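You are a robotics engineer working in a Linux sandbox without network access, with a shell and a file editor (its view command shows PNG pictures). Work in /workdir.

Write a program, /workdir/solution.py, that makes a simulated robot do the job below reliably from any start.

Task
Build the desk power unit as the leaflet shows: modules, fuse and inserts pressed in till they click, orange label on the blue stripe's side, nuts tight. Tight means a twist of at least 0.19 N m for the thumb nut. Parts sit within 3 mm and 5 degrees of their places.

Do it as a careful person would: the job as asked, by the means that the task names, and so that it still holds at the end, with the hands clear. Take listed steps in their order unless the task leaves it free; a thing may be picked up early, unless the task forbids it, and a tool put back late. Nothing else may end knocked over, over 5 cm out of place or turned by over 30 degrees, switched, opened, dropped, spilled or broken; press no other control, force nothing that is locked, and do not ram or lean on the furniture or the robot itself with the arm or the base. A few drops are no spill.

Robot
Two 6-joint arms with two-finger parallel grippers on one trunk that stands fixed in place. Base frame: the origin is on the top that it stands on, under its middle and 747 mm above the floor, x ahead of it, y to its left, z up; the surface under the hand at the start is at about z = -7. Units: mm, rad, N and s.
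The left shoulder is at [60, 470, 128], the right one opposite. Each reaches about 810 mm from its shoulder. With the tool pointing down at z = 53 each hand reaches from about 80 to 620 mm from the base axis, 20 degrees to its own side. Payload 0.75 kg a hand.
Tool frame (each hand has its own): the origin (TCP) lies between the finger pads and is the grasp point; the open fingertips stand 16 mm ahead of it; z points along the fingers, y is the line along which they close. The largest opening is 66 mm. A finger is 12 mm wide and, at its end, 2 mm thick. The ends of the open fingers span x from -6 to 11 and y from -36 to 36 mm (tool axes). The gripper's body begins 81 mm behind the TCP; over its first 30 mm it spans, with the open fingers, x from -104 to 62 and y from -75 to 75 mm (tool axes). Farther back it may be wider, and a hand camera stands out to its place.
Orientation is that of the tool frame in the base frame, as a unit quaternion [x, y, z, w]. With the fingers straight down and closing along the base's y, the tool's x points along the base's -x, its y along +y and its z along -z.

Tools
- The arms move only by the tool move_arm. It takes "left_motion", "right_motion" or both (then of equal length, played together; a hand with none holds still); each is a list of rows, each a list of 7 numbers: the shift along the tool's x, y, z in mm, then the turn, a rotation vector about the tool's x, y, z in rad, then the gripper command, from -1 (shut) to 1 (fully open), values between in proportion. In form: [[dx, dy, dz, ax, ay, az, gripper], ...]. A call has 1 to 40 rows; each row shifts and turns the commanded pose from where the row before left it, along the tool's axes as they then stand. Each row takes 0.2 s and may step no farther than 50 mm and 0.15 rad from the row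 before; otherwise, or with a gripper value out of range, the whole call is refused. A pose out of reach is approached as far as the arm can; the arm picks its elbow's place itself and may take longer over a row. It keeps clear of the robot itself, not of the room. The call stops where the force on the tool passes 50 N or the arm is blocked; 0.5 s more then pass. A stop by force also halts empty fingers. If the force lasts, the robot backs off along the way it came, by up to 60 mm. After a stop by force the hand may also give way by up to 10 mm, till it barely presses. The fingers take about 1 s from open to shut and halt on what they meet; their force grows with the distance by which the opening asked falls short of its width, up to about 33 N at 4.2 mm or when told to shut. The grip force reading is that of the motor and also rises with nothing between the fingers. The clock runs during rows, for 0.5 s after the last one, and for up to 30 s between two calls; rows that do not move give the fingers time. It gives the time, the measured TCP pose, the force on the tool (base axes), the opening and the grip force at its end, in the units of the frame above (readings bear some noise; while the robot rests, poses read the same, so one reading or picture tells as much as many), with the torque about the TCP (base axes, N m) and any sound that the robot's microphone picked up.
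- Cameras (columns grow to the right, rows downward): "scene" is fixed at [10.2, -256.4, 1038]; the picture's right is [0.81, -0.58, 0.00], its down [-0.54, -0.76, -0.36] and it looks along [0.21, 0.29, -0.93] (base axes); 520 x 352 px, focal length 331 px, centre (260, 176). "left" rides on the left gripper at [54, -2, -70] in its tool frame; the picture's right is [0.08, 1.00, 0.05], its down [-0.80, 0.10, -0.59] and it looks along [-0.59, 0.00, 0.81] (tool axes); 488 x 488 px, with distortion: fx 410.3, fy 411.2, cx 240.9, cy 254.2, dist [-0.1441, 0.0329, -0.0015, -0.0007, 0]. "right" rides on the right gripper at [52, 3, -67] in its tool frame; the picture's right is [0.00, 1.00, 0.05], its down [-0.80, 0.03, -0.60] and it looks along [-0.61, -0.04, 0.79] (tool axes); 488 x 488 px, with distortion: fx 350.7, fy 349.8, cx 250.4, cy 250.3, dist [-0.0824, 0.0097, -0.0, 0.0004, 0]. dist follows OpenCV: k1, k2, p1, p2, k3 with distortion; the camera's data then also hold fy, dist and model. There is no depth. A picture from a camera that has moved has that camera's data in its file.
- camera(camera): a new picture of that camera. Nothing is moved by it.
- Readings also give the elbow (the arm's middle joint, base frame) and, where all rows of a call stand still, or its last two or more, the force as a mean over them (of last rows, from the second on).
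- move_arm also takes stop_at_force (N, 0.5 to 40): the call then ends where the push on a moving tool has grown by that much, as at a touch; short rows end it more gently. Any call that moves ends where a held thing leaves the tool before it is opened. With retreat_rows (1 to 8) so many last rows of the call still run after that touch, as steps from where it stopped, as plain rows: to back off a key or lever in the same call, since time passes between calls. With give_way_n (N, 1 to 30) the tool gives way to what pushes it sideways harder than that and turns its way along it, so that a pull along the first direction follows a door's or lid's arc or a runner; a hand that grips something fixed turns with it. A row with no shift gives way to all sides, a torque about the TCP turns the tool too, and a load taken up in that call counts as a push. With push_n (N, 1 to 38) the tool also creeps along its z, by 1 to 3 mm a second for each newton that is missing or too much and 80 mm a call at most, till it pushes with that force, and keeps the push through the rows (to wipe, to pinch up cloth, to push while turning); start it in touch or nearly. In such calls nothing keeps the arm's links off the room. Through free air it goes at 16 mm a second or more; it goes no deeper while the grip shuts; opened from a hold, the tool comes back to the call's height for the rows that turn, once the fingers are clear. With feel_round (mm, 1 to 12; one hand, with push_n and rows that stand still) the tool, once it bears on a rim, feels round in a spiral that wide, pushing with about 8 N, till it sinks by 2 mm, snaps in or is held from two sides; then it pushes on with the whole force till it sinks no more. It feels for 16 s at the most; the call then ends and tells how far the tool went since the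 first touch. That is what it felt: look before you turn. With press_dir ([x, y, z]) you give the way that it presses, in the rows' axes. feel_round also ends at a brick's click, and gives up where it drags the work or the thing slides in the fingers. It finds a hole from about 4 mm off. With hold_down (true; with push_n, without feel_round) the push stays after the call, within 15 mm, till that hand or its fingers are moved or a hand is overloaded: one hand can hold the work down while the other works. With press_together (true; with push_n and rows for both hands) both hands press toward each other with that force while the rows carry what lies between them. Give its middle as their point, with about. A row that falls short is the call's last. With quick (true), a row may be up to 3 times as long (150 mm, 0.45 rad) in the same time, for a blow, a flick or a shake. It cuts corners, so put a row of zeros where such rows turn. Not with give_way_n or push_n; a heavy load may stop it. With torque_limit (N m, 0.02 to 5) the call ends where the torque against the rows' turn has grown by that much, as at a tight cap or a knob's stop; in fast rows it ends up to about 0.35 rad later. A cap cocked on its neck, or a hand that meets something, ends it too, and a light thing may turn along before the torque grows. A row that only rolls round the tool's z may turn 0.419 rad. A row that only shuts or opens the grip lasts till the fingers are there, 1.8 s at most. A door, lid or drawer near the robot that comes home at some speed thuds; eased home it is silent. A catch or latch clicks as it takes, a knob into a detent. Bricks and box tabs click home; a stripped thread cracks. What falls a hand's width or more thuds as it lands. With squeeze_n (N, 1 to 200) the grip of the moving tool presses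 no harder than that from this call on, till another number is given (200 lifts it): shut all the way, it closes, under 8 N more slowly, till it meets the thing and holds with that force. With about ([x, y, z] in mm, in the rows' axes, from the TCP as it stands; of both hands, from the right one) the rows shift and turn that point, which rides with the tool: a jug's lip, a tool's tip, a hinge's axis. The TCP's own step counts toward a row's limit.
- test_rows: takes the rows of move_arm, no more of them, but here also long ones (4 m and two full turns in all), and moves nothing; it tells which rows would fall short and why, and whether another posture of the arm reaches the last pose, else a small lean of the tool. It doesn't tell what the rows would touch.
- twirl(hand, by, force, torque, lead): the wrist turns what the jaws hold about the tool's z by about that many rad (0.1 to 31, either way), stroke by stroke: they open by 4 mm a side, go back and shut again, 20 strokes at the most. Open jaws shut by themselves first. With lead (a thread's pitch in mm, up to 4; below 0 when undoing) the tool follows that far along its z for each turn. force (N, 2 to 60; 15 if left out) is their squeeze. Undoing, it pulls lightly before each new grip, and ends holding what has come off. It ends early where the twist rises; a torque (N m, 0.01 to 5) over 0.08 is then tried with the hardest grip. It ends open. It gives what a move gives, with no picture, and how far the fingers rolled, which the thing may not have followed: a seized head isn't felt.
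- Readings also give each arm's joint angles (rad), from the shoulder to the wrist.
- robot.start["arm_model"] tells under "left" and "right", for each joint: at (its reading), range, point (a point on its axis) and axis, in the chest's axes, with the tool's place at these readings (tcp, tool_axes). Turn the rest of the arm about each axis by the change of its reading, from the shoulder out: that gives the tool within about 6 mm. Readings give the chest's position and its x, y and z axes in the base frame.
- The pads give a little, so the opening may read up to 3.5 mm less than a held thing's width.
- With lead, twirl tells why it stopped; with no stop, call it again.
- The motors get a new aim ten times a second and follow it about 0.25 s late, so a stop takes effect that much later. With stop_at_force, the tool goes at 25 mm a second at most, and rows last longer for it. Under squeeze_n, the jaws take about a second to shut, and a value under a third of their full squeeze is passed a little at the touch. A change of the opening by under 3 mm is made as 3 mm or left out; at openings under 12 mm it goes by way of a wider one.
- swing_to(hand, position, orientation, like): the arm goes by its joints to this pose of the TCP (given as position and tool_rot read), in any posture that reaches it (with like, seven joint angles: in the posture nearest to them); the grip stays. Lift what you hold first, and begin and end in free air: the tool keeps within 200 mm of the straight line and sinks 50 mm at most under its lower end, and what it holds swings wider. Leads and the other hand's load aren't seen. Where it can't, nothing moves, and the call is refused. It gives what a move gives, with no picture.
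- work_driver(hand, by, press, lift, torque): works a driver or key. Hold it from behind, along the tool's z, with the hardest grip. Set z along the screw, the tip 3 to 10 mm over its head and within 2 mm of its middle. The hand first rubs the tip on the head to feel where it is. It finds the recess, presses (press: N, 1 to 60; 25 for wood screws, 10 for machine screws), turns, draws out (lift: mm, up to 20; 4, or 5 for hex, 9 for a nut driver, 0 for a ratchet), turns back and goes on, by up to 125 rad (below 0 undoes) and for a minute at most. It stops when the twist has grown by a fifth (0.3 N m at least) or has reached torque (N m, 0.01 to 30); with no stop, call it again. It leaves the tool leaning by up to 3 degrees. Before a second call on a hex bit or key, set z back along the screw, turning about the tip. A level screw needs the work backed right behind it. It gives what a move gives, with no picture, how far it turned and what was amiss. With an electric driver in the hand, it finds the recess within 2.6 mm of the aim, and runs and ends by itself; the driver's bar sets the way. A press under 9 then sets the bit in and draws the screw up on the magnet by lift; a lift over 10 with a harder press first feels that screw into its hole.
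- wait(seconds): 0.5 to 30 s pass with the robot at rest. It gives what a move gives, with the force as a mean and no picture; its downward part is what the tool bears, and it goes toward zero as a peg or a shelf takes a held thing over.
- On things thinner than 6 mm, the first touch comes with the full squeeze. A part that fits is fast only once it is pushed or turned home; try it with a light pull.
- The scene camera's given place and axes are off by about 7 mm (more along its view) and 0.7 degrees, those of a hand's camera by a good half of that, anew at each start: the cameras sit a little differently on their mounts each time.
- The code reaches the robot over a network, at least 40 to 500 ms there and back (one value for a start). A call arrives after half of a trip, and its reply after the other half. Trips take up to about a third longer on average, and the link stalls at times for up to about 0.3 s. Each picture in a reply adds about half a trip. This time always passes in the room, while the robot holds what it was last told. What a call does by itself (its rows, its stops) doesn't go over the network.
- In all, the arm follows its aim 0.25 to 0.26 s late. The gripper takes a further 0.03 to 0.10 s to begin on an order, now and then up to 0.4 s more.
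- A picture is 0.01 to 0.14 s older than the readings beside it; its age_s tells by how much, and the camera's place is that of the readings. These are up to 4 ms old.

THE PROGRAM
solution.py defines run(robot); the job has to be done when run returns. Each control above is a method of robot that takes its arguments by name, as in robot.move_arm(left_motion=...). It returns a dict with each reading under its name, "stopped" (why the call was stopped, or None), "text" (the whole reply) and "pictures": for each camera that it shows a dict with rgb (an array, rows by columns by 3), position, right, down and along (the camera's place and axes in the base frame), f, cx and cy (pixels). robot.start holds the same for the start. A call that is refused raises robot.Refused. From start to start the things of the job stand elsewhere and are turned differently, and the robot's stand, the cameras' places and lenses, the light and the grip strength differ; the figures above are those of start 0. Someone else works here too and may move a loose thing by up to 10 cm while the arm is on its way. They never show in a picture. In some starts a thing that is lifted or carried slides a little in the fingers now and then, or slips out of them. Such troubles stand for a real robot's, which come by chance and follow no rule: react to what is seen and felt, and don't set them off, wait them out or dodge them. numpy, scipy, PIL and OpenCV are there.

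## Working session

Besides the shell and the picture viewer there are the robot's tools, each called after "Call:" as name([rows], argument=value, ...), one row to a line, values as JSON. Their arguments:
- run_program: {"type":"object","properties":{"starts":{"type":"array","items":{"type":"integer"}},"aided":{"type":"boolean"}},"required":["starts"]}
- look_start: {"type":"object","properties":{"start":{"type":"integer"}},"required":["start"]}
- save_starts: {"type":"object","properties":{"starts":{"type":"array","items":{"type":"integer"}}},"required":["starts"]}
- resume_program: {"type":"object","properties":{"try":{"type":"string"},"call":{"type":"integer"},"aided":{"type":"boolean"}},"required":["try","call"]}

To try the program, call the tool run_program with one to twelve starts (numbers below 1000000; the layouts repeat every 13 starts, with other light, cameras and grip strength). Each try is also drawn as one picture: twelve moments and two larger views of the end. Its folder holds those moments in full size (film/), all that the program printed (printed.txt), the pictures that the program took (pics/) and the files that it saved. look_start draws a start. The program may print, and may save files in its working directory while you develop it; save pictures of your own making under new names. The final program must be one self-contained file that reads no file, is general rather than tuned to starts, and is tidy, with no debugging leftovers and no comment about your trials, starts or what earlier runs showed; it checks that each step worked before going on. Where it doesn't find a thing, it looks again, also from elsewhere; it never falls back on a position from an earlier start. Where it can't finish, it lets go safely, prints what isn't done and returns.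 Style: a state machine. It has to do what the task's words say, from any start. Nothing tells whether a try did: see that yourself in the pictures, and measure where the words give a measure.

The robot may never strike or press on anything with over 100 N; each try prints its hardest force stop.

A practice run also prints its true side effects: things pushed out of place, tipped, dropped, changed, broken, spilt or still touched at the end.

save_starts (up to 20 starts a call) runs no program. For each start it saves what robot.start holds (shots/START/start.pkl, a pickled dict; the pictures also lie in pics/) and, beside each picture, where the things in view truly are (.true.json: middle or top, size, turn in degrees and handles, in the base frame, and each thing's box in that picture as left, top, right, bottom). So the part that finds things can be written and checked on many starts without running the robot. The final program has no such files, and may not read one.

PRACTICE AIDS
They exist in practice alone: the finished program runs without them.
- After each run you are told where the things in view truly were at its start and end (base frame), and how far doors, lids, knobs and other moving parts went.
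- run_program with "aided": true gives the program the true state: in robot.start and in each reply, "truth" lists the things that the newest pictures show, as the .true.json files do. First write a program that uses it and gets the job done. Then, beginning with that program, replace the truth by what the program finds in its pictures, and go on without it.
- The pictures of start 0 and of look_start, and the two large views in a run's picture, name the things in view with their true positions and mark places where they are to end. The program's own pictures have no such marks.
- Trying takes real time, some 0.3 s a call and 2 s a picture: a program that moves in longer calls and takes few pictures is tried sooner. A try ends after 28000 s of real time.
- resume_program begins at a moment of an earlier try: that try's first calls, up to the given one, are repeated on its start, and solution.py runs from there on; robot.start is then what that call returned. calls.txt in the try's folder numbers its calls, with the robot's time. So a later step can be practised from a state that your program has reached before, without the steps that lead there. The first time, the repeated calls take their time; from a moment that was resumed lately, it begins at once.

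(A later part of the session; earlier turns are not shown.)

```bash
cd /workdir && cat src/d_picture.py src/e_arm.py src/f_world.py
```

```text
# --------------------------------------------------------------------------------------
# Pictures, and fitting shapes to the edges in them.
# --------------------------------------------------------------------------------------


def sample(image, pixels):
    grid = pixels.astype(np.float32).reshape(len(pixels), -1, 2)
    found = cv2.remap(image, grid, None, cv2.INTER_LINEAR, borderMode=cv2.BORDER_REPLICATE)
    return found.reshape(pixels.shape[:-1] + image.shape[2:])


class Picture:
    def __init__(self, data):
        self.rgb = np.asarray(data["rgb"], np.float32)
        self.size = np.array(self.rgb.shape[1::-1])
        self.focal = np.array([data["f"], data.get("fy", data["f"])])
        self.centre = np.array([data["cx"], data["cy"]]) - 0.5
        self.lens = np.asarray(data.get("dist", np.zeros(5)), float)
        self.pose = np.eye(4)
        axes = np.column_stack([data["right"], data["down"], data["along"]])
        self.pose[:3, :3] = Rotation.from_matrix(axes).as_matrix()
        self.pose[:3, 3] = data["position"]
        self.covered = np.zeros(self.rgb.shape[:2], np.uint8)

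    def project(self, points):
        """Pixels of points in the camera's frame."""
        depth = np.maximum(points[..., 2], 1.0)
        x, y = points[..., 0] / depth, points[..., 1] / depth
        k1, k2, p1, p2, _ = self.lens
        r = np.minimum(x * x + y * y, 2.0)
        k = 1 + k1 * r + k2 * r * r
        bent = x * k + 2 * p1 * x * y + p2 * (r + 2 * x * x), y * k + p1 * (r + 2 * y * y) + 2 * p2 * x * y
        return np.stack(bent, -1) * self.focal + self.centre

    def rays(self, pixels):
        matrix = np.array([[self.focal[0], 0, self.centre[0]], [0, self.focal[1], self.centre[1]], [0, 0, 1]])
        flat = cv2.undistortPoints(np.asarray(pixels, float).reshape(-1, 1, 2), matrix, self.lens)[:, 0]
        return np.column_stack([flat, np.ones(len(flat))])

    def shows(self, points, border=4):
        pixels = self.project(points)
        inside = (points[..., 2] > 20) & ((pixels > border) & (pixels < self.size - 1 - border)).all(-1)
        at = np.clip(pixels, 0, self.size - 1).round().astype(int)
        return inside & (self.covered[at[..., 1], at[..., 0]] == 0)

    def edge_maps(self):
        """At half size, how much of a sharp edge is near each pixel, for each of eight directions."""
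        smooth = cv2.GaussianBlur(self.rgb, (0, 0), 0.9)
        du, dv = (cv2.Sobel(smooth, -1, *order) / 4 for order in ((1, 0), (0, 1)))
        size = np.sqrt((du * du + dv * dv).mean(2))
        angle = np.arctan2(2 * (du * dv).sum(2), (du * du - dv * dv).sum(2)) / 2
        ridge = cv2.morphologyEx(size, cv2.MORPH_TOPHAT, np.ones((7, 7), np.uint8))
        contrast = ridge / (smooth.mean(2) + 60)
        strength = contrast ** 2 / (contrast ** 2 + 0.03 ** 2) * (self.covered == 0)
        maps = []
        for direction in np.arange(8) * np.pi / 8:
            near = (strength * np.cos(angle - direction) ** 12).astype(np.float32)
            near = cv2.GaussianBlur(cv2.dilate(near, np.ones((3, 3), np.uint8)), (0, 0), 1.0)
            maps.append(near[::2, ::2].copy())
        return maps


class Trace:
    """Points along the edges that a shape would show in a picture from a given view."""

    def __init__(self, picture, shape, view, screens=(), spacing=6.0):
        eye = place(inv(view))
        edges = shape.edges_from(eye)
        a, b = edges[:, :3], edges[:, 3:6]
        length = norm(picture.project(apply(view, a)) - picture.project(apply(view, b)))
        counts = np.clip(length / spacing, 1, 90).astype(int)
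        index = np.repeat(np.arange(len(edges)), counts)
        part = np.concatenate([(np.arange(n) + 0.75) / (n + 0.5) for n in counts])
        points = a[index] + (b - a)[index] * part[:, None]
        to_eye = unit(eye - points)
        first, second = (edges[index, 6:9] * to_eye).sum(1), (edges[index, 9:12] * to_eye).sum(1)
        keep = (np.maximum(first, second) >= 0) & ~shape.hides(eye, points, -0.15)
        self.whole = int(keep.sum())
        keep &= picture.shows(apply(view, points))
        for other, other_view in screens:
            into = inv(other_view) @ view
            keep &= ~other.hides(apply(into, eye), apply(into, points), 0.8)
        self.picture, self.index, self.part, self.points = picture, index[keep], part[keep], points[keep]
        self.dark = edges[self.index, 12]
        self.pixels = picture.project(apply(view, self.points))
        ahead = picture.project(apply(view, self.points + 0.05 * unit(b - a)[self.index]))
        self.along = unit(ahead - self.pixels)
        self.across = self.along[:, ::-1] * (-1, 1)
        self.share = np.minimum(length[self.index] / spacing, 1.0)
        self.offsets = self.strengths = np.zeros((0, 4))

    def search(self, reach):
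        """Finds the four strongest steps in colour across the edge at each point."""
        if not len(self.points):
            return self
        steps = np.arange(-reach - 2, reach + 3.0)
        spread = self.along[:, None, None] * np.array([-2, -1, 0, 1, 2.0])[:, None] * self.share[:, None, None, None]
        grid = self.pixels[:, None, None] + self.across[:, None, None] * steps[:, None, None] + spread
        colours = sample(self.picture.rgb, grid).mean(2)
        change = colours[:, 2:] - colours[:, :-2]
        size = norm(change) / np.sqrt(3)
        before, here, after = size[:, :-2], size[:, 1:-1], size[:, 2:]
        peak = (here >= before) & (here > after) & (change[:, 1:-1].sum(2) * self.dark[:, None] >= 0)
        contrast = here / (colours[:, 2:-2].mean(2) + 60)
        strength = peak * contrast ** 2 / (contrast ** 2 + 0.04 ** 2)
        offset = steps[2:-2] + peak * 0.5 * (after - before) / np.maximum(2 * here - before - after, 1e-3)
        best = np.argsort(-strength, 1)[:, :4]
        self.offsets, self.strengths = np.take_along_axis(offset, best, 1), np.take_along_axis(strength, best, 1)
        return self

    def slides(self, slopes, count):
        """The best few places for the pixels, which move by slopes times numbers of spread one."""
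        drift = slopes.mean(0)
        half = int(np.clip(1.6 * norm(drift).max(), 3, 45))
        offsets = 2.0 * np.stack(np.meshgrid(*[np.arange(-half, half + 1)] * 2), -1)
        unlikely = (offsets @ inv(drift @ drift.T + 4 * np.eye(2)) * offsets).sum(2)
        forms, sizes, _ = np.linalg.svd((slopes - drift).reshape(-1, slopes.shape[2]), full_matrices=False)
        grids = [np.linspace(-2.4, 2.4, 2 * min(most, int(size / np.sqrt(len(slopes)))) + 3)[1:-1]
                 for size, most in zip(sizes, (4, 3, 1))]
        maps = np.pad(self.picture.edge_maps, ((0, 0), (half, half), (half, half)))
        directions = np.round(np.arctan2(self.across[:, 1], self.across[:, 0]) * 8 / np.pi).astype(int) % 8
        some = slice(None, None, 1 + len(slopes) // 120)
        found = []
        for amounts in itertools.product(*grids):
            pixels = self.pixels + (forms[:, :3] @ (sizes[:3] * amounts)).reshape(-1, 2)
            cells = np.clip(np.round(pixels / 2), 0, self.picture.size // 2 - 1).astype(int)
            total = sum(share * maps[direction, v:v + 2 * half + 1, u:u + 2 * half + 1]
                        for (u, v), direction, share in zip(cells[some], directions[some], self.share[some]))
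            score = total / self.share[some].sum() - 0.008 * (unlikely + np.square(amounts).sum())
            found.append((score.max(), pixels + offsets[np.unravel_index(score.argmax(), score.shape)]))
        return [pixels for _, pixels in sorted(found, key=lambda one: -one[0])[:count]]

    def moved(self, view):
        """How far the points go across their edges when seen from another view."""
        return ((self.picture.project(apply(view, self.points)) - self.pixels) * self.across).sum(1)

    def pull(self, moved, blur):
        """For each point, the way to the step that it likely belongs to, and the weight of that."""
        gaps = self.offsets - moved[:, None]
        odds = self.strengths * np.exp(-0.5 * (gaps / blur) ** 2)
        total = odds.sum(1) + 1e-12
        return (odds * gaps).sum(1) / total, self.share * total / (total + 0.15)

    def support(self, view, blur=1.0):
        gaps = self.offsets - self.moved(view)[:, None]
        return (self.strengths * np.exp(-0.5 * (gaps / blur) ** 2)).max(1)


class Fit:
    """Finds the numbers x, each of spread one, at which a shape seen from view(x) lies on the picture's edges."""

    def __init__(self, picture, shape, view, x, reach=6, screens=()):
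        x = np.array(x, float)
        for reach in (reach, max(3, reach // 2), 3):
            trace = Trace(picture, shape, view(x), screens).search(reach)
            _, slopes = jacobian(lambda v: trace.moved(view(v)), x)
            step = np.zeros(len(x))
            for blur in np.geomspace(reach / 2, max(0.6, reach / 6), 6):
                wanted, weights = trace.pull(slopes @ step, blur)
                weights = weights / (0.5 + blur ** 2) / np.sqrt(1 + weights.sum() / 40)
                self.information = slopes.T @ (weights[:, None] * slopes) + np.eye(len(x))
                step += np.linalg.solve(self.information, slopes.T @ (weights * wanted) - x - step)
            x += step
        self.x, self.view, self.trace, self.count = x, view(x), trace, trace.share.sum()
        self.quality = trace.support(self.view) @ trace.share / (self.count + 3)
        self.merit = (self.quality - 0.3) * np.sqrt(self.count) - 0.03 * x @ x


def fit_anywhere(picture, shape, view, size, screens=()):
    """The best fit within the spread of the numbers, or None where too little of the shape would show."""
    trace = Trace(picture, shape, view(np.zeros(size)), screens)
    if len(trace.points) < 8:
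        return None
    _, slopes = jacobian(lambda x: picture.project(apply(view(x), trace.points)), np.zeros(size))
    flat = slopes.reshape(-1, size) / np.sqrt(len(slopes))
    undo = np.linalg.solve(flat.T @ flat + np.eye(size), flat.T) / np.sqrt(len(slopes))
    starts = [undo @ (pixels - trace.pixels).ravel() for pixels in trace.slides(slopes, 2)]
    return max((Fit(picture, shape, view, x, 6, screens) for x in [*starts, np.zeros(size)]), key=lambda fit: fit.merit)
# --------------------------------------------------------------------------------------
# What is known, and how well: one Kalman filter over the arms' errors and the things' places.
# --------------------------------------------------------------------------------------


class Trouble(Exception):
    """A step did not work out."""


class Belief:
    TABLE, SIZE = 0, 1

    def __init__(self):
        self.x = np.array([-7.0, 1.0])
        self.spread = np.diag([6.0, 0.04]) ** 2

    @property
    def table(self):
        return self.x[self.TABLE]

    @property
    def size(self):
        return self.x[self.SIZE]

    def add(self, doubts):
        slots = len(self.x) + np.arange(len(doubts))
        self.x, self.spread = np.pad(self.x, (0, len(slots))), np.pad(self.spread, (0, len(slots)))
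        self.loosen(slots, doubts)
        return slots

    def loosen(self, slots, doubts, keep=1.0):
        self.x[slots] *= keep
        self.spread[slots] *= keep
        self.spread[:, slots] *= keep
        self.spread[slots, slots] += np.square(doubts)

    def root(self, slots):
        """The matrix that turns numbers of spread one into changes of x, as far as these slots tell them."""
        own = np.linalg.cholesky(self.spread[np.ix_(slots, slots)] + 1e-12 * np.eye(len(slots)))
        return self.spread[:, slots] @ inv(own).T

    def adopt(self, fit):
        self.x = self.x + fit.root @ fit.x
        self.spread += fit.root @ (inv(fit.information) - np.eye(len(fit.x))) @ fit.root.T


# --------------------------------------------------------------------------------------
# The arms.
# --------------------------------------------------------------------------------------

DOWN = np.diag([-1.0, 1.0, -1.0, 1.0])
FULL_GAP = 66.0
PAD = np.array([3.0, 0.0, 10.5])
DEAD_BAND = np.array([0.2, 1.25, 0.5, 0.25, 0.3, 0.25]) * DEG
STIFFNESS = np.array([43.0, 265.0, 227.0, 10.4, 37.0, 10.4])
JOINT_ERROR = np.array([1.0, 0.8, 1.0, 2.5, 2.5, 3.0]) * DEG
JOINT_PLAY = np.array([0.25, 0.3, 0.4, 0.7, 0.7, 0.7]) * DEG
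MOUNT_ERROR = np.array([2.2, 2.2, 4.4, 0.007, 0.007, 0.007])


class Arm:
    def __init__(self, robot, belief, name):
        self.robot, self.belief, self.name = robot, belief, name
        model = robot.start["arm_model"][name]
        _, shoulder, _, elbow, _, wrist, _ = np.array(model["point"], float)
        self.side = -np.sign(shoulder[1])
        self.shoulder = shoulder + robot.start["chest position"]
        self.upper, self.fore, self.hand = norm(np.diff([shoulder, elbow, wrist, model["tcp"]], axis=0))
        outward = turn(Z * self.side * model["at"][0])[:3, 0]
        self.bend = np.arctan2((elbow - shoulder) @ outward, (elbow - shoulder)[2]) - model["at"][1]
        self.low, self.high = np.delete(model["range"], 2, 0).T
        self.slots = belief.add(np.r_[JOINT_ERROR, JOINT_PLAY])
        self.way, self.grip, self.sounds, self.angles = np.zeros(6), 1.0, "", np.zeros(6)
        self.read(robot.start)
        self.mount = self.find_mount(Picture(robot.start["pictures"][name]))

    def read(self, reply):
        self.reading = shift(*reply[self.name + "_position"])
        self.reading[:3, :3] = Rotation.from_quat(reply[self.name + "_tool_rot"]).as_matrix()
        before, self.angles = self.angles, self.inverse(self.reading)
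        keep = 0.985 * np.exp(-norm(self.angles - before))
        self.belief.loosen(self.slots[6:], JOINT_PLAY * np.sqrt(1 - keep ** 2), keep)
        self.gap = reply[self.name + "_finger_gap"]
        self.force = np.array(reply.get(self.name + "_mean force", reply[self.name + "_contact_force"]))
        self.reply = reply

    def find_mount(self, picture):
        """The tool's pose as the hand's camera sees it, taken from the outline of the fingers."""
        given, shape = inv(picture.pose) @ self.reading, finger_shape(self.gap)

        def view(x):
            return nudge(x * MOUNT_ERROR) @ given

        trace = Trace(picture, shape, given).search(40)
        _, slopes = jacobian(lambda x: trace.moved(view(x)), np.zeros(6))
        grid = np.array(list(itertools.product(np.linspace(-3.5, 3.5, 21), repeat=3)))
        gaps = trace.offsets - (grid @ slopes[:, :3].T)[:, :, None]
        best = (trace.strengths ** 2 * np.exp(-gaps ** 2 / 18)).max(2).sum(1).argmax()
        return Fit(picture, shape, view, np.r_[grid[best], 0, 0, 0], 10).view

    def snap(self):
        """A new picture of the hand's camera, with the fingers marked as covering it."""
        picture = Picture(self.robot.camera(camera=self.name)["pictures"][self.name])
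        finger = np.array([(-30, 7.8, -62), (-18.5, 4.6, -30), (-2, 0, 15.7), (8, 0, 15.7), (8, 1.6, 15.7),
                           (13.1, 13, -10), (17, 22, -26), (24, 45, -40), (0, 45, -62)]) + Y * self.gap / 2
        for side in (-1, 1):
            outline = picture.project(apply(self.mount, finger * (1, side, 1)))
            cv2.fillPoly(picture.covered, [outline.round().astype(np.int32)], 1)
        picture.covered = cv2.dilate(picture.covered, np.ones((9, 9), np.uint8))
        return picture

    def forward(self, q):
        """The tool's pose at the joint angles q."""
        base = turn(Z * self.side * q[0])
        fore = base @ turn(Y * (q[1] + q[2]))
        pose = fore @ turn(Z * self.side * q[3]) @ turn(Y * q[4]) @ turn(Z * self.side * q[5])
        upper = base[:3, 0] * np.sin(q[1] + self.bend) + Z * np.cos(q[1] + self.bend)
        pose[:3, 3] = self.shoulder + upper * self.upper + fore[:3, 2] * self.fore + pose[:3, 2] * self.hand
        return pose

    def inverse(self, pose):
        """The joint angles for a pose; the elbow comes out straight where it is out of reach."""
        wrist = pose[:3, 3] - pose[:3, 2] * self.hand - self.shoulder
        cosine = (wrist @ wrist - self.upper ** 2 - self.fore ** 2) / (2 * self.upper * self.fore)
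        elbow = np.arccos(min(1.0, max(-1.0, cosine)))
        lean = np.arctan2(np.hypot(wrist[0], wrist[1]), wrist[2])
        lean -= np.arctan2(self.fore * np.sin(elbow), self.upper + self.fore * np.cos(elbow))
        rest = (turn(Z * bearing(wrist)) @ turn(Y * (lean + elbow))).T @ pose
        return np.array([self.side * bearing(wrist), lean - self.bend, elbow + self.bend,
                         self.side * bearing(rest[:, 2]), np.arccos(min(1.0, rest[2, 2])),
                         self.side * np.arctan2(rest[2, 1], -rest[2, 0])])

    def joints_at(self, x):
        return self.angles + x[self.slots[:6]] + x[self.slots[6:]]

    def pose_at(self, x):
        return self.forward(self.joints_at(x))

    @property
    def joints(self):
        return self.joints_at(self.belief.x)

    @property
    def pose(self):
        return self.forward(self.joints)

    def slack(self, pose):
        """The least angle left to a joint's stop, to a straight elbow or to a straight wrist."""
        q = self.inverse(pose)
        return min((q - self.low).min(), (self.high - q).min(), q[2] - self.bend - 0.2, q[4] - 0.25)

    def call(self, control, **options):
        self.read(getattr(self.robot, control)(**options))
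        self.sounds += str(self.reply.get("heard") or "")
        if "is now the measured one" in self.reply["text"]:
            self.way = np.zeros(6)
        return self.reply

    def play(self, poses, **options):
        """Sends the steps between the poses as rows; tells whether all of them were run."""
        rows = [[*unnudge(inv(a) @ b).tolist(), self.grip] for a, b in zip(poses, poses[1:])]
        for first in range(0, len(rows), 40):
            if self.call("move_arm", **{self.name + "_motion": rows[first:first + 40]}, **options)["stopped"]:
                return False
        return True

    def follow(self, path, pace=40.0, rest=1, **options):
        """Leads the joints through the path, at so many mm a row, taking up friction where one turns back."""
        path = np.array([self.joints, *path]) + self.angles - self.joints
        aims = [path[0] + self.way * DEAD_BAND / 2]
        for a, b in zip(path, path[1:]):
            self.way = np.where(abs(b - a) > 0.02 * DEG, np.sign(b - a), self.way)
            aims += [q + self.way * DEAD_BAND / 2 for q in ((a, b) if len(aims) == 1 else (b,))]
        fine = np.vstack([np.linspace(a, b, 8, endpoint=False) for a, b in zip(aims, aims[1:])] + [aims[-1]])
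        poses = [self.forward(q) for q in fine]
        steps = np.array([unnudge(inv(a) @ b) for a, b in zip(poses, poses[1:])])
        paces = np.where(np.arange(len(steps)) < 8, max(pace, 5.0), pace)
        effort = np.maximum(norm(steps[:, :3]) / paces, norm(steps[:, 3:]) / np.minimum(0.135, paces / 100))
        effort = np.r_[0, np.cumsum(effort + 1e-9)]
        count = int(np.ceil(effort[-1]))
        marks = np.r_[0, np.arange(count) + 0.6, count - 0.12, count] * effort[-1] / count
        rows = np.column_stack([np.interp(marks, effort, column) for column in fine.T])
        return self.play([self.forward(q) for q in [*rows, *rows[-1:].repeat(rest, 0)]], **options)

    def line(self, start, end):
        """Joint angles along the straight way between two poses."""
        twist = rotvec(inv(start) @ end)
        count = 1 + int(max(norm(place(end) - place(start)) / 15, norm(twist) / 0.15))
        return [self.inverse(shift(*(place(end) - place(start)) * t) @ start @ turn(twist * t))
                for t in np.arange(1, count + 1) / count]

    def sweep(self, start, end):
        """Like line, but the tool turns the way round that the wrist allows."""
        first, last = self.inverse(start), self.inverse(end)
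        count = 1 + int(max(norm(place(end) - place(start)) / 25, abs(last - first).max() / 0.25))
        path = []
        for t in np.arange(1, count + 1) / count:
            between = first + (last - first) * t
            pose = self.forward(between)
            pose[:3, 3] = place(start) + (place(end) - place(start)) * t
            path.append(np.r_[self.inverse(pose)[:5], between[5]])
        return path

    def glide(self, pose, pace=20.0, **options):
        return self.follow(self.line(self.pose, pose), pace, **options)

    def settle(self, pose, point=PAD, within=0.4, tries=4):
        """Brings a point of the tool onto its place by small steps, sparing the stiff joints a turn back."""
        def miss(q):
            now = self.forward(q)
            return np.r_[(apply(now, point) - apply(pose, point)) * (1, 1, 0.3),
                         rotvec(now @ inv(pose)) / DEG * (0.25, 0.25, 0.6)]

        for _ in range(tries):
            error, slopes = jacobian(miss, self.joints)
            if norm(error) < within:
                return True
            choices = []
            for used in itertools.product((0, 1), repeat=6):
                some = slopes * used
                step = -np.linalg.solve(some.T @ some + np.eye(6) * (0.1 / DEG) ** 2, some.T @ error)
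                scatter = norm(some.T) * DEAD_BAND * np.where(step * self.way < 0, 0.2, 0.05)
                choices.append((norm(np.r_[error + some @ step, scatter]), step))
            step = min(choices, key=lambda choice: choice[0])[1]
            self.follow([self.joints + step], pace=max(0.5, norm(slopes @ step) / 3), rest=0)
        return False

    def flex(self, force, point=PAD):
        """How far the joints' aims must lie beyond them for a point of the tool to push with this force."""
        _, levers = jacobian(lambda q: apply(self.forward(q), point) / 1000, self.joints)
        return force @ levers / STIFFNESS

    def set_gap(self, gap, **options):
        self.grip = float(np.clip((gap - 33.2) / 32.8, -1, 1))
        self.play([self.reading] * 2, **options)
# --------------------------------------------------------------------------------------
# The things on the bench.
# --------------------------------------------------------------------------------------

SLIP = np.array([1, 0, 1, 0, 1, 0])


def doubts(across, up, tilt, spin):
    return np.array([across, across, up, tilt * DEG, tilt * DEG, spin * DEG])


class Thing:
    """A part that rests on the table or rides in a hand."""

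    def __init__(self, belief, kind):
        self.belief, self.kind, self.shape = belief, kind, kind.shape
        self.slots = belief.add(np.zeros(6))
        self.holder, self.base, self.face = None, None, np.eye(4)

    def rest(self, spot, yaw, face, across=8.0, spin=6.0):
        self.holder, self.base, self.face = None, upright((*spot[:2], 0), yaw), face
        self.belief.loosen(self.slots, doubts(across, 0.2, 0.03 if face[2, 2] == 1 else 1.5, spin), 0)

    def ride(self, arm, grasp):
        """From now on it moves with the arm's tool, squared up between the fingers."""
        pad = shift(*PAD)
        off = unnudge(inv(arm.pose @ pad) @ self.pose @ grasp @ pad)
        self.holder, self.base = arm, pad @ nudge(off * SLIP)
        self.face = sized(inv(grasp @ pad), 1 / self.belief.size)
        self.belief.loosen(self.slots, np.array([1.5, 0.4, 1.5, 0.8 * DEG, 1.5 * DEG, 0.8 * DEG]), 0)

    def pose_at(self, x):
        ground = self.holder.pose_at(x) if self.holder else shift(z=x[Belief.TABLE])
        return ground @ self.base @ nudge(x[self.slots]) @ sized(self.face, x[Belief.SIZE])

    @property
    def pose(self):
        return self.pose_at(self.belief.x)

    @property
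    def cloud(self):
        return apply(self.pose, self.shape.cloud * self.belief.size)

    def view_at(self, arm, x):
        """The map from the nominal shape into the frame of the arm's camera."""
        return arm.mount @ inv(arm.pose_at(x)) @ self.pose_at(x) @ grow(x[Belief.SIZE])

    def match(self, arm, picture, others=()):
        """Fits the thing to a picture that the arm has just taken."""
        belief = self.belief
        slots = [[Belief.TABLE, Belief.SIZE], self.slots] + [one.slots for one in {arm} ^ {self.holder} if one]
        root = belief.root(np.concatenate(slots))
        screens = [(other.shape, other.view_at(arm, belief.x)) for other in others if other is not self]
        fit = fit_anywhere(picture, self.shape, lambda x: self.view_at(arm, belief.x + root @ x), root.shape[1], screens)
        if fit:
            fit.root = root
        return fit

    def track(self, arm, picture, others=()):
        """Brings the thing's pose up to date from a picture, also if it has slid a little; tells how well it shows."""
        belief = self.belief
        loose = doubts(4, 4, 7, 7) * (SLIP + 0.1) if self.holder else doubts(5, 0, 0, 250 / max(self.kind.length, 30))
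        belief.loosen(self.slots, loose / 40)
        fit, spread = self.match(arm, picture, others), belief.spread.copy()
        belief.loosen(self.slots, loose)
        slid = self.match(arm, picture, others)
        if fit and slid.merit > 1.2 * fit.merit:
            fit = slid
        else:
            belief.spread = spread
        if fit and fit.quality > 0.4:
            belief.adopt(fit)
        return fit
```

```bash
cd /workdir && cat src/h_plan.py dev.py exp.py ex.py solution.py o.sh crop.py mont.py util.py fake.py
```

```text
# --------------------------------------------------------------------------------------
# Choosing grasps, places to set a part down, and ways through the room.
# --------------------------------------------------------------------------------------

LANE_X = 270.0
NO_WAY = 1000.0


def hand_boxes(gap):
    """The fingers, the camera and the gripper's body in the tool's frame, on the side of its +y."""
    y = gap / 2
    return np.array([[(-4, y, 8), (10, y + 5, 16)], [(-10, y, -10), (13, y + 13, 8)],
                     [(-20, y, -35), (20, y + 25, -10)], [(-32, 0, -81), (30, y + 42, -35)],
                     [(30, 0, -100), (70, 24, -62)], [(-40, 0, -230), (62, 75, -81)],
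                     [(-104, 0, -145), (-40, 62, -104)]])


def box_distance(points, boxes):
    """For each box, how far the nearest point is outside it."""
    beyond = abs(points[:, None] - boxes.mean(1)) - np.diff(boxes, axis=1)[:, 0] / 2
    return (norm(np.maximum(beyond, 0)) + np.minimum(beyond.max(2), 0)).min(0, initial=200)


def squeeze_cost(distance, scale):
    return np.logaddexp(0, (scale - distance) / scale * 2).sum()


def hand_cost(pose, gap, cloud):
    """How tight it is for the hand at this pose among the points of the cloud."""
    local = apply(inv(pose), cloud)
    local = local[(abs(local[:, 0]) < 140) & (abs(local[:, 1]) < 110) & (local[:, 2] < 50)]
    local[:, 1] = abs(local[:, 1])
    return squeeze_cost(box_distance(local, hand_boxes(gap)), np.array([3, 3, 4, 6, 8, 10, 10]))


def lean_of(pose):
    return np.arccos(min(1.0, -pose[2, 2]))


def grasps_of(kind, size):
    """Poses of the tool in a part's frame, each with the part's width between the fingers."""
    pad = shift(*-PAD * (0, 1, 1)) if kind is NUT else shift(*-PAD)
    spins = np.arange(0, 2 * np.pi - 0.01, np.pi if kind is FRAME else min(kind.period, np.pi / 2))
    holds = [shift(x * size, 0, kind.head * size) @ turn(Z * spin)
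             for spin in spins for x in ((-45, 0, 45) if kind is FRAME else (0,))]
    if kind in (INSERT, CARRIER):
        holds += [shift(z=kind.top / 2 * size) @ turn(X * side * np.pi / 2) for side in (-1, 1)]
    return [(hold @ turn(Y * pitch * DEG) @ DOWN @ pad, np.ptp(kind.shape.cloud @ hold[:3, 1]) * size)
            for hold in holds for pitch in range(-180, 180, 15)]


def opening_for(width):
    return min(FULL_GAP, width + 16)


class Planner:
    """Finds the cheapest chain of grasps that takes a part to one of its seats."""

    def __init__(self, arms, thing, seats, cloud, seat_cloud):
        self.thing, self.cloud, self.belief = thing, cloud, thing.belief
        self.holds = [(arm, *grasp) for arm in arms for grasp in grasps_of(thing.kind, thing.belief.size)]
        self.seats = seats
        self.seat_costs = np.array([[self.seat_cost(seat, seat_cloud, *hold) for hold in self.holds] for seat in seats])
        self.stops, self.stop_costs = [], np.zeros((0, len(self.holds)))

    @staticmethod
    def reach_cost(arm, tool):
        if abs(tool[2, 1]) > 0.18 or lean_of(tool) > 50 * DEG:
            return NO_WAY
        slack = min(arm.slack(tool), arm.slack(shift(z=70) @ tool) + 0.1)
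        return NO_WAY if slack < 0.1 else 1 + (lean_of(tool) / (25 * DEG)) ** 2 + squeeze_cost(slack - 0.1, 0.08)

    def table_cost(self, pose, arm, grasp, width):
        tool = pose @ grasp
        cost = self.reach_cost(arm, tool)
        if cost < NO_WAY:
            cost += hand_cost(tool, opening_for(width), self.cloud) + 2 * abs(grasp[2, 1])
        return cost

    def seat_cost(self, seat, cloud, arm, grasp, width):
        if abs(grasp[1, 1]) < 0.9 and self.thing.kind.period > np.pi / 2:
            return NO_WAY
        tool = seat @ grasp
        cost = self.reach_cost(arm, tool)
        return cost if cost >= NO_WAY else cost + hand_cost(tool, width + 8, cloud) + 8 * max(0, -tool[2, 0]) ** 2

    def add_stops(self):
        """Also considers setting the part down on the way, to turn it or to hand it to the other arm."""
        grid = np.array(list(itertools.product(np.arange(130, 480, 15.0), np.arange(-300, 301, 15.0))))
        room = np.array([norm(self.cloud[:, :2] - spot).min() for spot in grid])
        room -= norm(self.thing.shape.cloud[:, :2]).max() * self.belief.size
        far = np.max([norm(grid - arm.shoulder[:2]) for arm in {hold[0] for hold in self.holds}], 0)
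        spots = []
        for worth, count in ((np.minimum(room, 40) - np.maximum(far - 540, 0) / 3, 5), (np.minimum(room, 150) - far / 9, 3)):
            for _ in range(count):
                best = np.where(room > 8, worth, -NO_WAY).argmax()
                spots.append(grid[best])
                worth[norm(grid - grid[best]) < 50] = -NO_WAY
        self.stops = [(upright((*spot, self.belief.table), yaw * DEG), face)
                      for spot in spots for yaw in range(0, 360, 30) for face in self.faces()]
        self.stop_costs = np.array([[self.table_cost(stand @ sized(face, self.belief.size), *hold) for hold in self.holds]
                                    for stand, face in self.stops])

    def faces(self):
        kind = self.thing.kind
        return [kind.faces[kind in (INSERT, CARRIER)]]

    def costs_to_go(self):
        """The least cost from each hold on, and from each stop on."""
        held = self.seat_costs.min(0)
        for _ in range(3):
            lying = (self.stop_costs + held).min(1)
            held = np.minimum(held, (self.stop_costs + lying[:, None]).min(0, initial=NO_WAY))
        return held, lying

    def next_leg(self):
        """The arm, its grasp, the part's width, and the seat or else the stop to which it takes the part."""
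        first = np.array([self.table_cost(self.thing.pose, *hold) for hold in self.holds])
        if (first + self.costs_to_go()[0]).min() > first.min() + self.seat_costs.min() + 2:
            self.add_stops()
        held, lying = self.costs_to_go()
        best = (first + held).argmin()
        self.cost = first[best] + held[best]
        if self.cost >= NO_WAY:
            raise Trouble(f"the {self.thing.kind.name} is out of reach")
        if self.seat_costs[:, best].min() <= held[best]:
            return *self.holds[best], self.seat_costs[:, best].argmin(), None
        return *self.holds[best], None, self.stops[(self.stop_costs[:, best] + lying).argmin()]


def route(arm, goal, cloud, load=None):
    """Joint angles that lead up, across and down to the goal; load is the held part."""
    start, routes = arm.pose, []
    if load:
        in_hand = inv(start) @ load.pose
        load_box = np.array([[load.shape.cloud.min(0), load.shape.cloud.max(0)]]) * arm.belief.size
    for rise, first, second in itertools.product((0, 30, 60, 100, 150), (0, 0.5, 1), (0, 0.5, 1)):
        height = min(start[2, 3], goal[2, 3]) + rise
        over = [shift(z=max(0, height - pose[2, 3])) @ pose for pose in (start, goal)]
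        lane = [shift((LANE_X - pose[0, 3]) * share) @ pose for pose, share in zip(over, (first, second))]
        corners = [start, over[0], *lane, over[1], goal]
        routes.append((norm(np.diff([place(pose) for pose in corners], axis=0)).sum() / 300, corners))
    best = np.inf, None
    for cost, (_, up, a, b, down, _) in sorted(routes, key=lambda one: one[0]):
        if cost >= best[0]:
            break
        path = arm.line(start, up) + arm.line(up, a) + arm.sweep(a, b) + arm.line(b, down) + arm.line(down, goal)
        tight = 0
        for pose in map(arm.forward, path):
            near = cloud[norm(cloud - place(pose)) < 260]
            cramp = hand_cost(pose, arm.gap, near + Z * 10) + 20 * max(0, -arm.slack(pose))
            if load:
                cramp += squeeze_cost(box_distance(apply(inv(pose @ in_hand), near), load_box), 8)
            tight = max(tight, cramp) + cramp / 20
        if cost + tight < best[0]:
            best = cost + tight, path
    return best[1]
# dev: load the src modules into one namespace
import glob as _g,sys as _s
_s.path.insert(0,'/workdir')
for _f in sorted(_g.glob('/workdir/src/*.py')): exec(compile(open(_f).read(),_f,'exec'),globals())
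from ex import load
from mont import mont
import util,pickle,time
np.set_printoptions(precision=2,suppress=True,linewidth=170)
def draw(pic,items,k=2,crop=None,im=None):
    g=np.clip(pic.rgb*245/np.percentile(pic.rgb,99.5),0,255).astype(np.uint8)[:,:,::-1]
    im=cv2.resize(g,None,fx=k,fy=k,interpolation=cv2.INTER_CUBIC);P=[]
    for i,(sh,view) in enumerate(items):
        t=Trace(pic,sh,view,spacing=4);P.append(t.pixels)
        for u in t.pixels: cv2.circle(im,tuple((((u+.5)*k-.5)*16).astype(int)),14,[(0,255,0),(255,0,255),(0,255,255),(255,255,0)][i%4],-1,cv2.LINE_AA,4)
    if crop and len(P[0]):
        c=np.clip((P[0].mean(0)*k).astype(int),crop*k//2,np.array(im.shape[1::-1])-crop*k//2).astype(int);r=int(crop*k//2)
        im=im[c[1]-r:c[1]+r,c[0]-r:c[0]+r]
    return im
def tool(r,h):
    T=np.eye(4);T[:3,:3]=Rotation.from_quat(r[h+'_tool_rot']).as_matrix();T[:3,3]=r[h+'_position'];return T
def dimfit(make,d,dsig,obs,rounds=4,reach=4):
    """obs: list of [pic, viewfn(x), x, priorfn]; joint fit of dims d and per-picture x"""
    d=np.array(d,float);d0=d.copy();dsig=np.array(dsig,float)
    for it in range(rounds):
        sh=make(d);shs=[make(d+e) for e in np.eye(len(d))*1e-3]
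        H=np.diag(1/dsig**2);g=(d0-d)/dsig**2;Q=[]
        blur=max(.8,reach/2*.6**it)
        for o in obs:
            pic,vf,x,pr=o[:4]
            v=vf(x);t=Trace(pic,sh,v,spacing=4).search(int(max(3,blur*2.5)));eye=place(inv(v))
            if len(t.points)<5: continue
            def mv(s):
                e=s.edges_from(eye)[t.index];P=e[:,:3]+(e[:,3:6]-e[:,:3])*t.part[:,None]
                return ((pic.project(apply(v,P))-t.pixels)*t.across).sum(1)
            Jd=np.stack([mv(s)/1e-3 for s in shs],1)
            m,Jx=jacobian(lambda y:t.moved(vf(y)),x);p,Jp=jacobian(pr,x)
            r,w=t.pull(m,blur)
            A=Jx.T@(w[:,None]*Jx)+Jp.T@Jp;B=Jx.T@(w[:,None]*Jd);a=Jx.T@(w*r)-Jp.T@p
            H+=Jd.T@(w[:,None]*Jd)-B.T@np.linalg.solve(A,B);g+=Jd.T@(w*r)-B.T@np.linalg.solve(A,a)
            Q.append((o,A,B,a,t.support(v).mean()))
        s=np.linalg.solve(H,g);d+=s
        for o,A,B,a,_ in Q: o[2]=o[2]+np.linalg.solve(A,a-B@s)
    print('dims',d,'\n  +-',np.sqrt(np.diag(inv(H))),'q %.2f'%np.mean([q[-1] for q in Q]))
    return d
def plot(series,w=500,h=330,title=''):
    im=np.full((h,w,3),255,np.uint8);A=np.vstack([np.c_[x,y] for x,y in series]);lo,hi=A.min(0),A.max(0);hi=np.maximum(hi,lo+1e-6)
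    f=lambda P:np.c_[35+(P[:,0]-lo[0])/(hi[0]-lo[0])*(w-45),h-20-(P[:,1]-lo[1])/(hi[1]-lo[1])*(h-35)].astype(np.int32)
    for t in np.linspace(0,1,5):
        v=lo+(hi-lo)*t;u=f(v[None])[0];cv2.line(im,(35,u[1]),(w,u[1]),(220,)*3);cv2.putText(im,'%.2f'%v[1],(0,u[1]),0,.35,0);cv2.putText(im,'%.1f'%v[0],(u[0]-15,h-5),0,.35,0)
    for i,(x,y) in enumerate(series):
        c=[(200,0,0),(0,0,220),(0,150,0),(200,0,200),(0,140,200),(0,0,0)][i%6];P=f(np.c_[x,y]);cv2.polylines(im,[P],False,c,1,cv2.LINE_AA)
        for u in P: cv2.circle(im,tuple(u),2,c,-1)
    cv2.putText(im,title,(40,12),0,.45,0);return im
KIND={k.name:k for k in KINDS}
def tpose(t):
    T=upright(t['centre'],t['yaw']*DEG)
    if t['name']=='socket trough': T=T@shift(4.5)
    if t['tilt']>60: T=T@turn(Y*t['tilt']*DEG*(-1 if t['name'][0]=='n' else 1))
    return T@shift(z=-t['size'][2]/2)
def trest(t):
    k=KIND[t['name']];c=np.array(t['centre']);yaw=t['yaw']*DEG;face=k.faces[0]
    if k is TROUGH: c=apply(upright(c,yaw),(4.5,0,0))
    if t['tilt']>60: face=min(k.faces,key=lambda f:abs(np.arccos(f[2,2])/DEG-t['tilt']));yaw+=np.pi*(k is CARRIER)
    return c,yaw,face
class Replay:
    def __init__(s,d): s.L=load(d);s.start=s.L[0][2]
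    def camera(s,camera): return s.now
    def pictures(s,arms):
        for n,k,r in s.L:
            if n=='note': s.note=k
            elif n=='camera':
                if k['camera']!='scene': s.now=r;a=arms[k['camera']];yield a,a.snap()
            else:
                for a in arms.values():
                    if a.name+'_motion' in k or k.get('hand')==a.name: a.read(r)
# dev: early manipulation experiments with truth as the detector
from dev import *
from ex import Log
def six(P): return unnudge(P)*[1,1,1,57.3,57.3,57.3]
SEAT={SWITCH:0,FUSE_MODULE:1,SOCKET:2,DATA:4,CHARGER:5}
class Exp:
    def __init__(s,robot,start):
        s.robot=robot=Log(robot);s.B=B=Belief();s.arms=[Arm(robot,B,h) for h in('left','right')]
        s.f=open('out.txt','w',buffering=1);s.things=[];s.fixed=[ring(12)*25+Z*z for z in range(0,400,15)]+[ring(16)*50+Z*z for z in(0,20,40,60)]
        for t in util.truth(start):
            if t['name'] in KIND: o=Thing(B,KIND[t['name']]);o.rest(*trest(t),3,2);s.things.append(o)
            elif t['name']=='leaflet':
                c=t['centre'];s.fixed.append(np.array([(c[0]+(u-.5)*t['size'][1],c[1]+v*t['size'][0],u*255-7) for u in np.linspace(0,1,16) for v in np.linspace(-.5,.5,20)]))
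            else: s.fixed.append(apply(upright(t['centre'],t['yaw']*DEG),np.array(list(itertools.product(*[np.linspace(-.5,.5,5)]*3)))*t['size']))
        s.trough=s.get(TROUGH);s.parked=set()
    def get(s,k,i=0): return [o for o in s.things if o.kind is k][i]
    def say(s,*a): print(*a,file=s.f)
    def cloud(s,*skip): return np.vstack(s.fixed+[o.cloud for o in s.things if o not in skip and not o.holder])
    def go(s,a,P,alone=True):
        for b in s.arms:
            if alone and b is not a and b not in s.parked: s.go(b,shift(300,-b.side*400,240)@DOWN,False);s.parked.add(b)
        s.parked.discard(a);load=next((o for o in s.things if o.holder is a),None)
        if not a.follow(route(a,P,s.cloud(),load)): s.say('STOP',a.reply['stopped'])
    def look(s,a,*things,tag=''):
        p=a.snap();out=[];items=[]
        for o in things:
            f=o.track(a,p,s.things)
            if f: out.append('%.2f/%.1f/%d'%(f.quality,norm(f.x),f.count));items.append((o.shape,f.view))
        s.n=getattr(s,'n',0)+1;cv2.imwrite('fit%03d.jpg'%s.n,draw(p,items))
        return '#%d '%s.n+' '.join(out)
    def seat(s,local): return s.trough.pose@sized(local,s.B.size)
    def pick(s,o,a,G,w):
        a.set_gap(66);s.go(a,shift(z=50)@o.pose@G@shift(20,0,-40));s.say('view',s.look(a,o))
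        a.set_gap(opening_for(w));a.glide(o.pose@G@shift(z=-22));q=s.look(a,o);s.say('near',q,six(inv(o.pose@G)@a.pose))
        a.glide(o.pose@G,5);a.settle(o.pose@G,within=.8,tries=2);s.say('at',six(inv(o.pose@G)@a.pose))
        a.set_gap(0);o.ride(a,G);s.say('gap',a.gap,w,a.reply[a.name+'_gripper_force'])
        a.glide(shift(z=25)@a.pose,10);q=s.look(a,o);s.say('held',q,six(inv(o.pose@G)@a.pose))
    def bring(s,o,local):
        while True:
            locs=[local@turn(Z*t) for t in np.arange(0,6.28,o.kind.period)];t0=time.time()
            pl=Planner(s.arms,o,[s.seat(l) for l in locs],s.cloud(o),s.cloud(o,s.trough));a,G,w,i,stop=pl.next_leg()
            s.say('PLAN',o.kind.name,a.name,'lean %.0f cost %.1f'%(lean_of(o.pose@G)/DEG,pl.cost),i,stop and place(stop[0]),'%.1fs'%(time.time()-t0))
            s.pick(o,a,G,w)
            if stop is None: return a,locs[i]
            P=stop[0]@sized(stop[1],s.B.size)@inv(o.pose)@a.pose
            s.go(a,shift(z=25)@P);a.glide(shift(z=-1)@P,5);a.set_gap(opening_for(w));o.rest(place(stop[0]),yaw_of(stop[0]),stop[1],4,4)
            a.glide(a.pose@shift(z=-50))
    def off(s,o,local): return six(inv(s.seat(local))@o.pose)
    def hover(s,o,a,local,depth,bias=np.eye(4)):
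        def aim(h): return s.seat(local@shift(z=depth))@shift(z=h)@bias@inv(o.pose)@a.pose
        s.go(a,aim(35));q=s.look(a,o,s.trough);s.say('high',q,s.off(o,local))
        a.glide(aim(10),8);q=s.look(a,o,s.trough);s.say('mid',q,s.off(o,local))
        a.glide(aim(3),2)
        for i in range(2):
            a.settle(aim(3),place(inv(a.pose)@o.pose));e=s.off(o,local);q=s.look(a,o,s.trough);s.say('low',q,e,s.off(o,local))
    def tell(s,a,o,local,tag):
        t=[l for l in a.reply['text'].splitlines() if not l.startswith(('left','right','chest','time','stops so'))]
        e=s.off(o,local);q=s.look(a,o,s.trough);s.say(tag,q,e[:3],s.off(o,local),a.force,t)
    def done(s,o,a,local):
        a.set_gap(a.gap+14);a.glide(a.pose@shift(z=-50),10)
        s.things.remove(o);s.trough.shape=s.trough.shape.joined(o.shape,place(local))
    def save(s):
        f,r=s.f,s.robot;s.f=s.robot=None
        for a in s.arms: a.robot=None
        for o in s.things: o.kind=o.kind.name
        pickle.dump(s,open('state%d.pkl'%r.count,'wb'));s.f=f;s.wake(r);s.say('SAVED',r.count)
    def wake(s,r):
        s.robot=r
        for a in s.arms: a.robot=r
        for o in s.things:
            o.kind=KIND[o.kind]
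            if o.kind is not TROUGH: o.shape=o.kind.shape
def resume(robot,path):
    s=pickle.load(open('/workdir/runs/'+path,'rb'));s.f=open('out.txt','w',buffering=1);s.wake(Log(robot));s.robot.count=int(path.split('state')[1][:-4])
    for a in s.arms: a.read(robot.start)
    return s
def _press(s,a,point,most=42):
    c=0;a.sounds='';tr=[]
    for F in(14,8,8,7,6,6):
        F=min(F,most+2-a.force[2]);d=a.flex(-Z*F,point);c=c+d;ok=a.follow([a.joints+d],3,rest=3);tr.append(a.force.round())
        if not ok: c=0
        if a.sounds or a.force[2]>most or not ok: break
    s.say('press',*tr,a.sounds,a.reply['stopped'] or '');a.follow([a.joints-c],10)
def _enter(s,o,a,mouth,deep):
    def aim(*v): return s.seat(mouth)@shift(*v)@inv(o.pose)@a.pose
    for i in range(4):
        a.glide(shift(z=-5-s.off(o,mouth)[2])@a.pose,1.2);s.say('down',s.off(o,mouth))
        if s.off(o,mouth)[2]>-2:
            a.play([a.reading]*3,push_n=5,feel_round=3,press_dir=(inv(a.pose)[:3,:3]@-Z).tolist());s.tell(a,o,mouth,'   feel')
        if s.off(o,mouth)[2]<-2:
            if s.off(o,mouth)[2]>2-deep: a.glide(aim(0,0,-deep),3);s.tell(a,o,mouth,'   in')
            if s.off(o,mouth)[2]<-deep*.6: return
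        a.glide(aim(0,0,6),3);s.look(a,o,s.trough);a.glide(aim(0,0,2.5),2);a.settle(aim(0,0,2),place(inv(a.pose)@o.pose))
def _tap(s,a,top,gap):
    P=s.seat(shift(*top))@DOWN@shift(-3,0,-15.6);a.set_gap(gap);s.go(a,shift(z=18)@P);s.look(a,s.trough);P=s.seat(shift(*top))@DOWN@shift(-3,0,-15.6)
    a.glide(shift(z=9)@P,4);a.settle(shift(z=9)@P,within=.8);a.glide(shift(z=1)@P,2);s.press(a,(3,0,15.6));s.say('tip',apply(inv(P)@a.pose,(0,0,0)));a.glide(shift(z=40)@P)
Exp.press=_press;Exp.enter=_enter;Exp.tap=_tap
# exploration helpers
import pickle,time
from kin import *
class Log:
    def __init__(s,robot): s.r=robot;s.start=robot.start;s.Refused=robot.Refused;s.f=open('log.pkl','wb');s.count=0;s.put('start',{},robot.start)
    def put(s,n,k,r):
        import cv2
        r=dict(r);r['pictures']={c:{**p,'rgb':cv2.imencode('.png',p['rgb'])[1]} for c,p in r.get('pictures',{}).items()}
        pickle.dump((n,k,r),s.f);s.f.flush()
    def note(s,*a): pickle.dump(('note',a,{}),s.f)
    def __getattr__(s,n):
        def f(**k):
            r=getattr(s.r,n)(**k);s.put(n,k,r);s.count+=1;return r
        return f
def load(d):
    import cv2
    out=[];f=open(d+'/log.pkl','rb')
    while True:
        try: x=pickle.load(f)
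        except Exception: return out
        for p in x[2].get('pictures',{}).values(): p['rgb']=cv2.imdecode(p['rgb'],1)
        out.append(x)
class Arm:
    def __init__(s,robot,h):
        s.robot=robot;s.h=h;s.r=robot.start;s.cmd=pose(s.r,h);s.g=1
    def play(s,poses,g=None,**k):
        if g is not None: s.g=g
        rows=[];p,R=s.cmd
        for q,Q in poses:
            rows.append([float(x) for x in [*(R.T@(q-p)),*Rot.from_matrix(R.T@Q).as_rotvec(),s.g]]);p,R=q,Q
        for i in range(0,len(rows),40):
            s.r=s.robot.move_arm(**{s.h+'_motion':rows[i:i+40]},**k)
            if s.r['stopped']: print('STOP',s.r['stopped']);break
        s.cmd=(p,R);s.robot.note('cmd',s.h,p,R)
        return s.r
    def line(s,p1,R1=None,g=None,step=30,astep=.13,rest=0,**k):
        p0,R0=s.cmd;p1=np.array(p1,float)
        if R1 is None: R1=R0
        rv=Rot.from_matrix(R0.T@R1).as_rotvec()
        n=int(max(1,np.ceil(np.linalg.norm(p1-p0)/step),np.ceil(np.linalg.norm(rv)/astep)))
        P=[(p0+(p1-p0)*t,R0@Rot.from_rotvec(rv*t).as_matrix()) for t in np.arange(1,n+1)/n]
        return s.play(P+P[-1:]*rest,g,**k)
    def ok(s,p,R):
        q=ik(s.h,np.array(p,float),R)
        return q is not None and (q>LO+.05).all() and (q<HI-.05).all() and q[2]>.55
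    def joint(s,p,R,g=None,rest=0):
        q0=ik(s.h,*s.cmd);q1=ik(s.h,np.array(p,float),R)
        n=1
        while True:
            P=[fk(s.h,q0+(q1-q0)*t) for t in np.arange(n+1)/n]
            if all(np.linalg.norm(a[0]-b[0])<40 and Rot.from_matrix(a[1].T@b[1]).magnitude()<.145 for a,b in zip(P,P[1:])): break
            n+=1
        return s.play(P[1:]+P[-1:]*rest,g)
    def pose(s): return pose(s.r,s.h)
    def q(s): return joints(s.r,s.h)
    def pic(s): return s.robot.camera(camera=s.h)
import sys; sys.path.insert(0,'/workdir')
from exp import *
def run(robot):
    s=resume(robot,'017_start0/state449.pkl')
    o=s.get(NUT,1);a=o.holder;local=shift(STUD_X,0,RIM+FRAME_TOP)@turn(Z*np.pi/2)
    def aim(*v): return s.seat(local)@shift(*v)@inv(o.pose)@a.pose
    def tru(): return [(t['centre'],t['yaw'],t['tilt']) for t in s.robot.camera(camera=a.name)['truth'] if t['name'] in('thumb nut','socket trough') and t['centre'][2]>10]
    for b in((0,0),)*4:
        a.settle(aim(*b,15.5));e=s.off(o,local)[:3];a.glide(shift(z=-3)@a.pose,1);s.say(e,s.off(o,local)[:3],a.force)
        if s.off(o,local)[2]>11:
            a.play([a.reading]*3,push_n=5,feel_round=3);s.tell(a,o,local,'   feel')
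        if s.off(o,local)[2]<9: break
        a.glide(aim(0,0,19),3);a.glide(aim(0,0,16),1)
    s.say(tru());s.save()
    for i in range(7):
        a.call('twirl',hand=a.name,by=4,force=15,torque=.25,lead=1.5);s.say([l for l in a.reply['text'].splitlines() if not l.startswith(('left','right','chest','stops so'))],a.gap,a.angles[5].round(2),place(a.reading),a.force,tru())
        if a.reply['stopped']: break
cat $(ls -d /workdir/runs/${1}* | tail -1)/out.txt | sed 's/  */ /g; s/\[ /[/g; s/ \]/]/g'
# crop.py COLS SIZE(px of 488) OUT files : centre crops around the finger tips
import sys,cv2
from mont import mont
ims=[]
for f in sys.argv[4:]:
    im=cv2.imread(f);k=im.shape[0]/488;r=int(int(sys.argv[2])*k/2);u,v=int(248*k),int(215*k)
    im=cv2.resize(im[v-r:v+r,u-r:u+r],(int(sys.argv[3]),)*2,interpolation=cv2.INTER_CUBIC)[::-1,::-1].copy();cv2.putText(im,f.split('/')[-1][:-4],(3,14),0,.5,(0,255,255),1);ims.append(im)
mont(ims,'v/m.png',int(sys.argv[1]),1,rot=False)
import sys,cv2,numpy as np
def mont(files,out,cols=3,scale=1,rot=True,gain=True):
    ims=[]
    for f in files:
        im=cv2.imread(f) if isinstance(f,str) else f
        if rot and im.shape[0]==im.shape[1]: im=im[::-1,::-1].copy()
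        if gain: im=np.clip(im.astype(float)*245/np.percentile(im,99.5),0,255).astype(np.uint8)
        im=cv2.resize(im,None,fx=scale,fy=scale,interpolation=cv2.INTER_CUBIC if scale>1 else cv2.INTER_AREA)
        if isinstance(f,str): cv2.putText(im,f.split('/')[-1][:-4],(3,14),0,.5,(0,255,255),1)
        ims.append(im)
    h=max(i.shape[0] for i in ims);w=max(i.shape[1] for i in ims)
    ims=[cv2.copyMakeBorder(i,0,h-i.shape[0],0,w-i.shape[1],0) for i in ims]
    while len(ims)%cols: ims.append(ims[0]*0)
    cv2.imwrite(out,np.vstack([np.hstack(ims[i:i+cols]) for i in range(0,len(ims),cols)]))
if __name__=='__main__':
    mont(sys.argv[3:],'v/m.png',int(sys.argv[1]),float(sys.argv[2]))
import json,pickle,numpy as np,cv2
def truth(s):
    out=[]
    for c in('scene','left','right'):
        for t in json.load(open(f'/workdir/shots/{s}/pics/000_{c}.true.json'))['things']:
            if not any(o['name']==t['name'] and np.allclose(o['centre'],t['centre'],atol=3) for o in out): out.append(t)
    return out
def start(s): return pickle.load(open(f'/workdir/shots/{s}/start.pkl','rb'))
def proj(p,X):
    X=np.asarray(X,float)
    R=np.array([p['right'],p['down'],p['along']])
    c=(X-np.array(p['position']))@R.T
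    x,y=c[...,0]/c[...,2],c[...,1]/c[...,2]
    d=p.get('dist')
    if d is not None:
        r=x*x+y*y;k=1+d[0]*r+d[1]*r*r
        x,y=x*k+2*d[2]*x*y+d[3]*(r+2*x*x),y*k+d[2]*(r+2*y*y)+2*d[3]*x*y
    return np.stack([x*p['f']+p['cx'],y*p.get('fy',p['f'])+p['cy']],-1)
# dev: kinematic stand-in for smoke tests:  python fake.py START
from dev import *
import sys,os,runpy
class Fake:
    Refused=type('Refused',(Exception,),{})
    def __init__(s,n): s.start=util.start(n);s.r=dict(s.start);s.r['pictures']={};s.r['stopped']=None;s.T={h:tool(s.start,h) for h in('left','right')}
    def camera(s,camera): return {'pictures':{camera:s.start['pictures'][camera]}}
    def move_arm(s,**k):
        for h in s.T:
            for row in k.get(h+'_motion',[]):
                assert norm(np.array(row[:3]))<=50 and norm(np.array(row[3:6]))<=.15,row
                s.T[h]=s.T[h]@nudge(np.array(row[:6]));s.r[h+'_finger_gap']=max(20,33+33*row[6])
            s.r[h+'_position']=place(s.T[h]);s.r[h+'_tool_rot']=Rotation.from_matrix(s.T[h][:3,:3]).as_quat()
        return dict(s.r)
    def twirl(s,**k): return dict(s.r)
    wait=twirl
d='/tmp/fake_start'+sys.argv[1];os.makedirs(d,exist_ok=True);os.chdir(d)
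runpy.run_path('/workdir/solution.py')['run'](Fake(int(sys.argv[1])))
```

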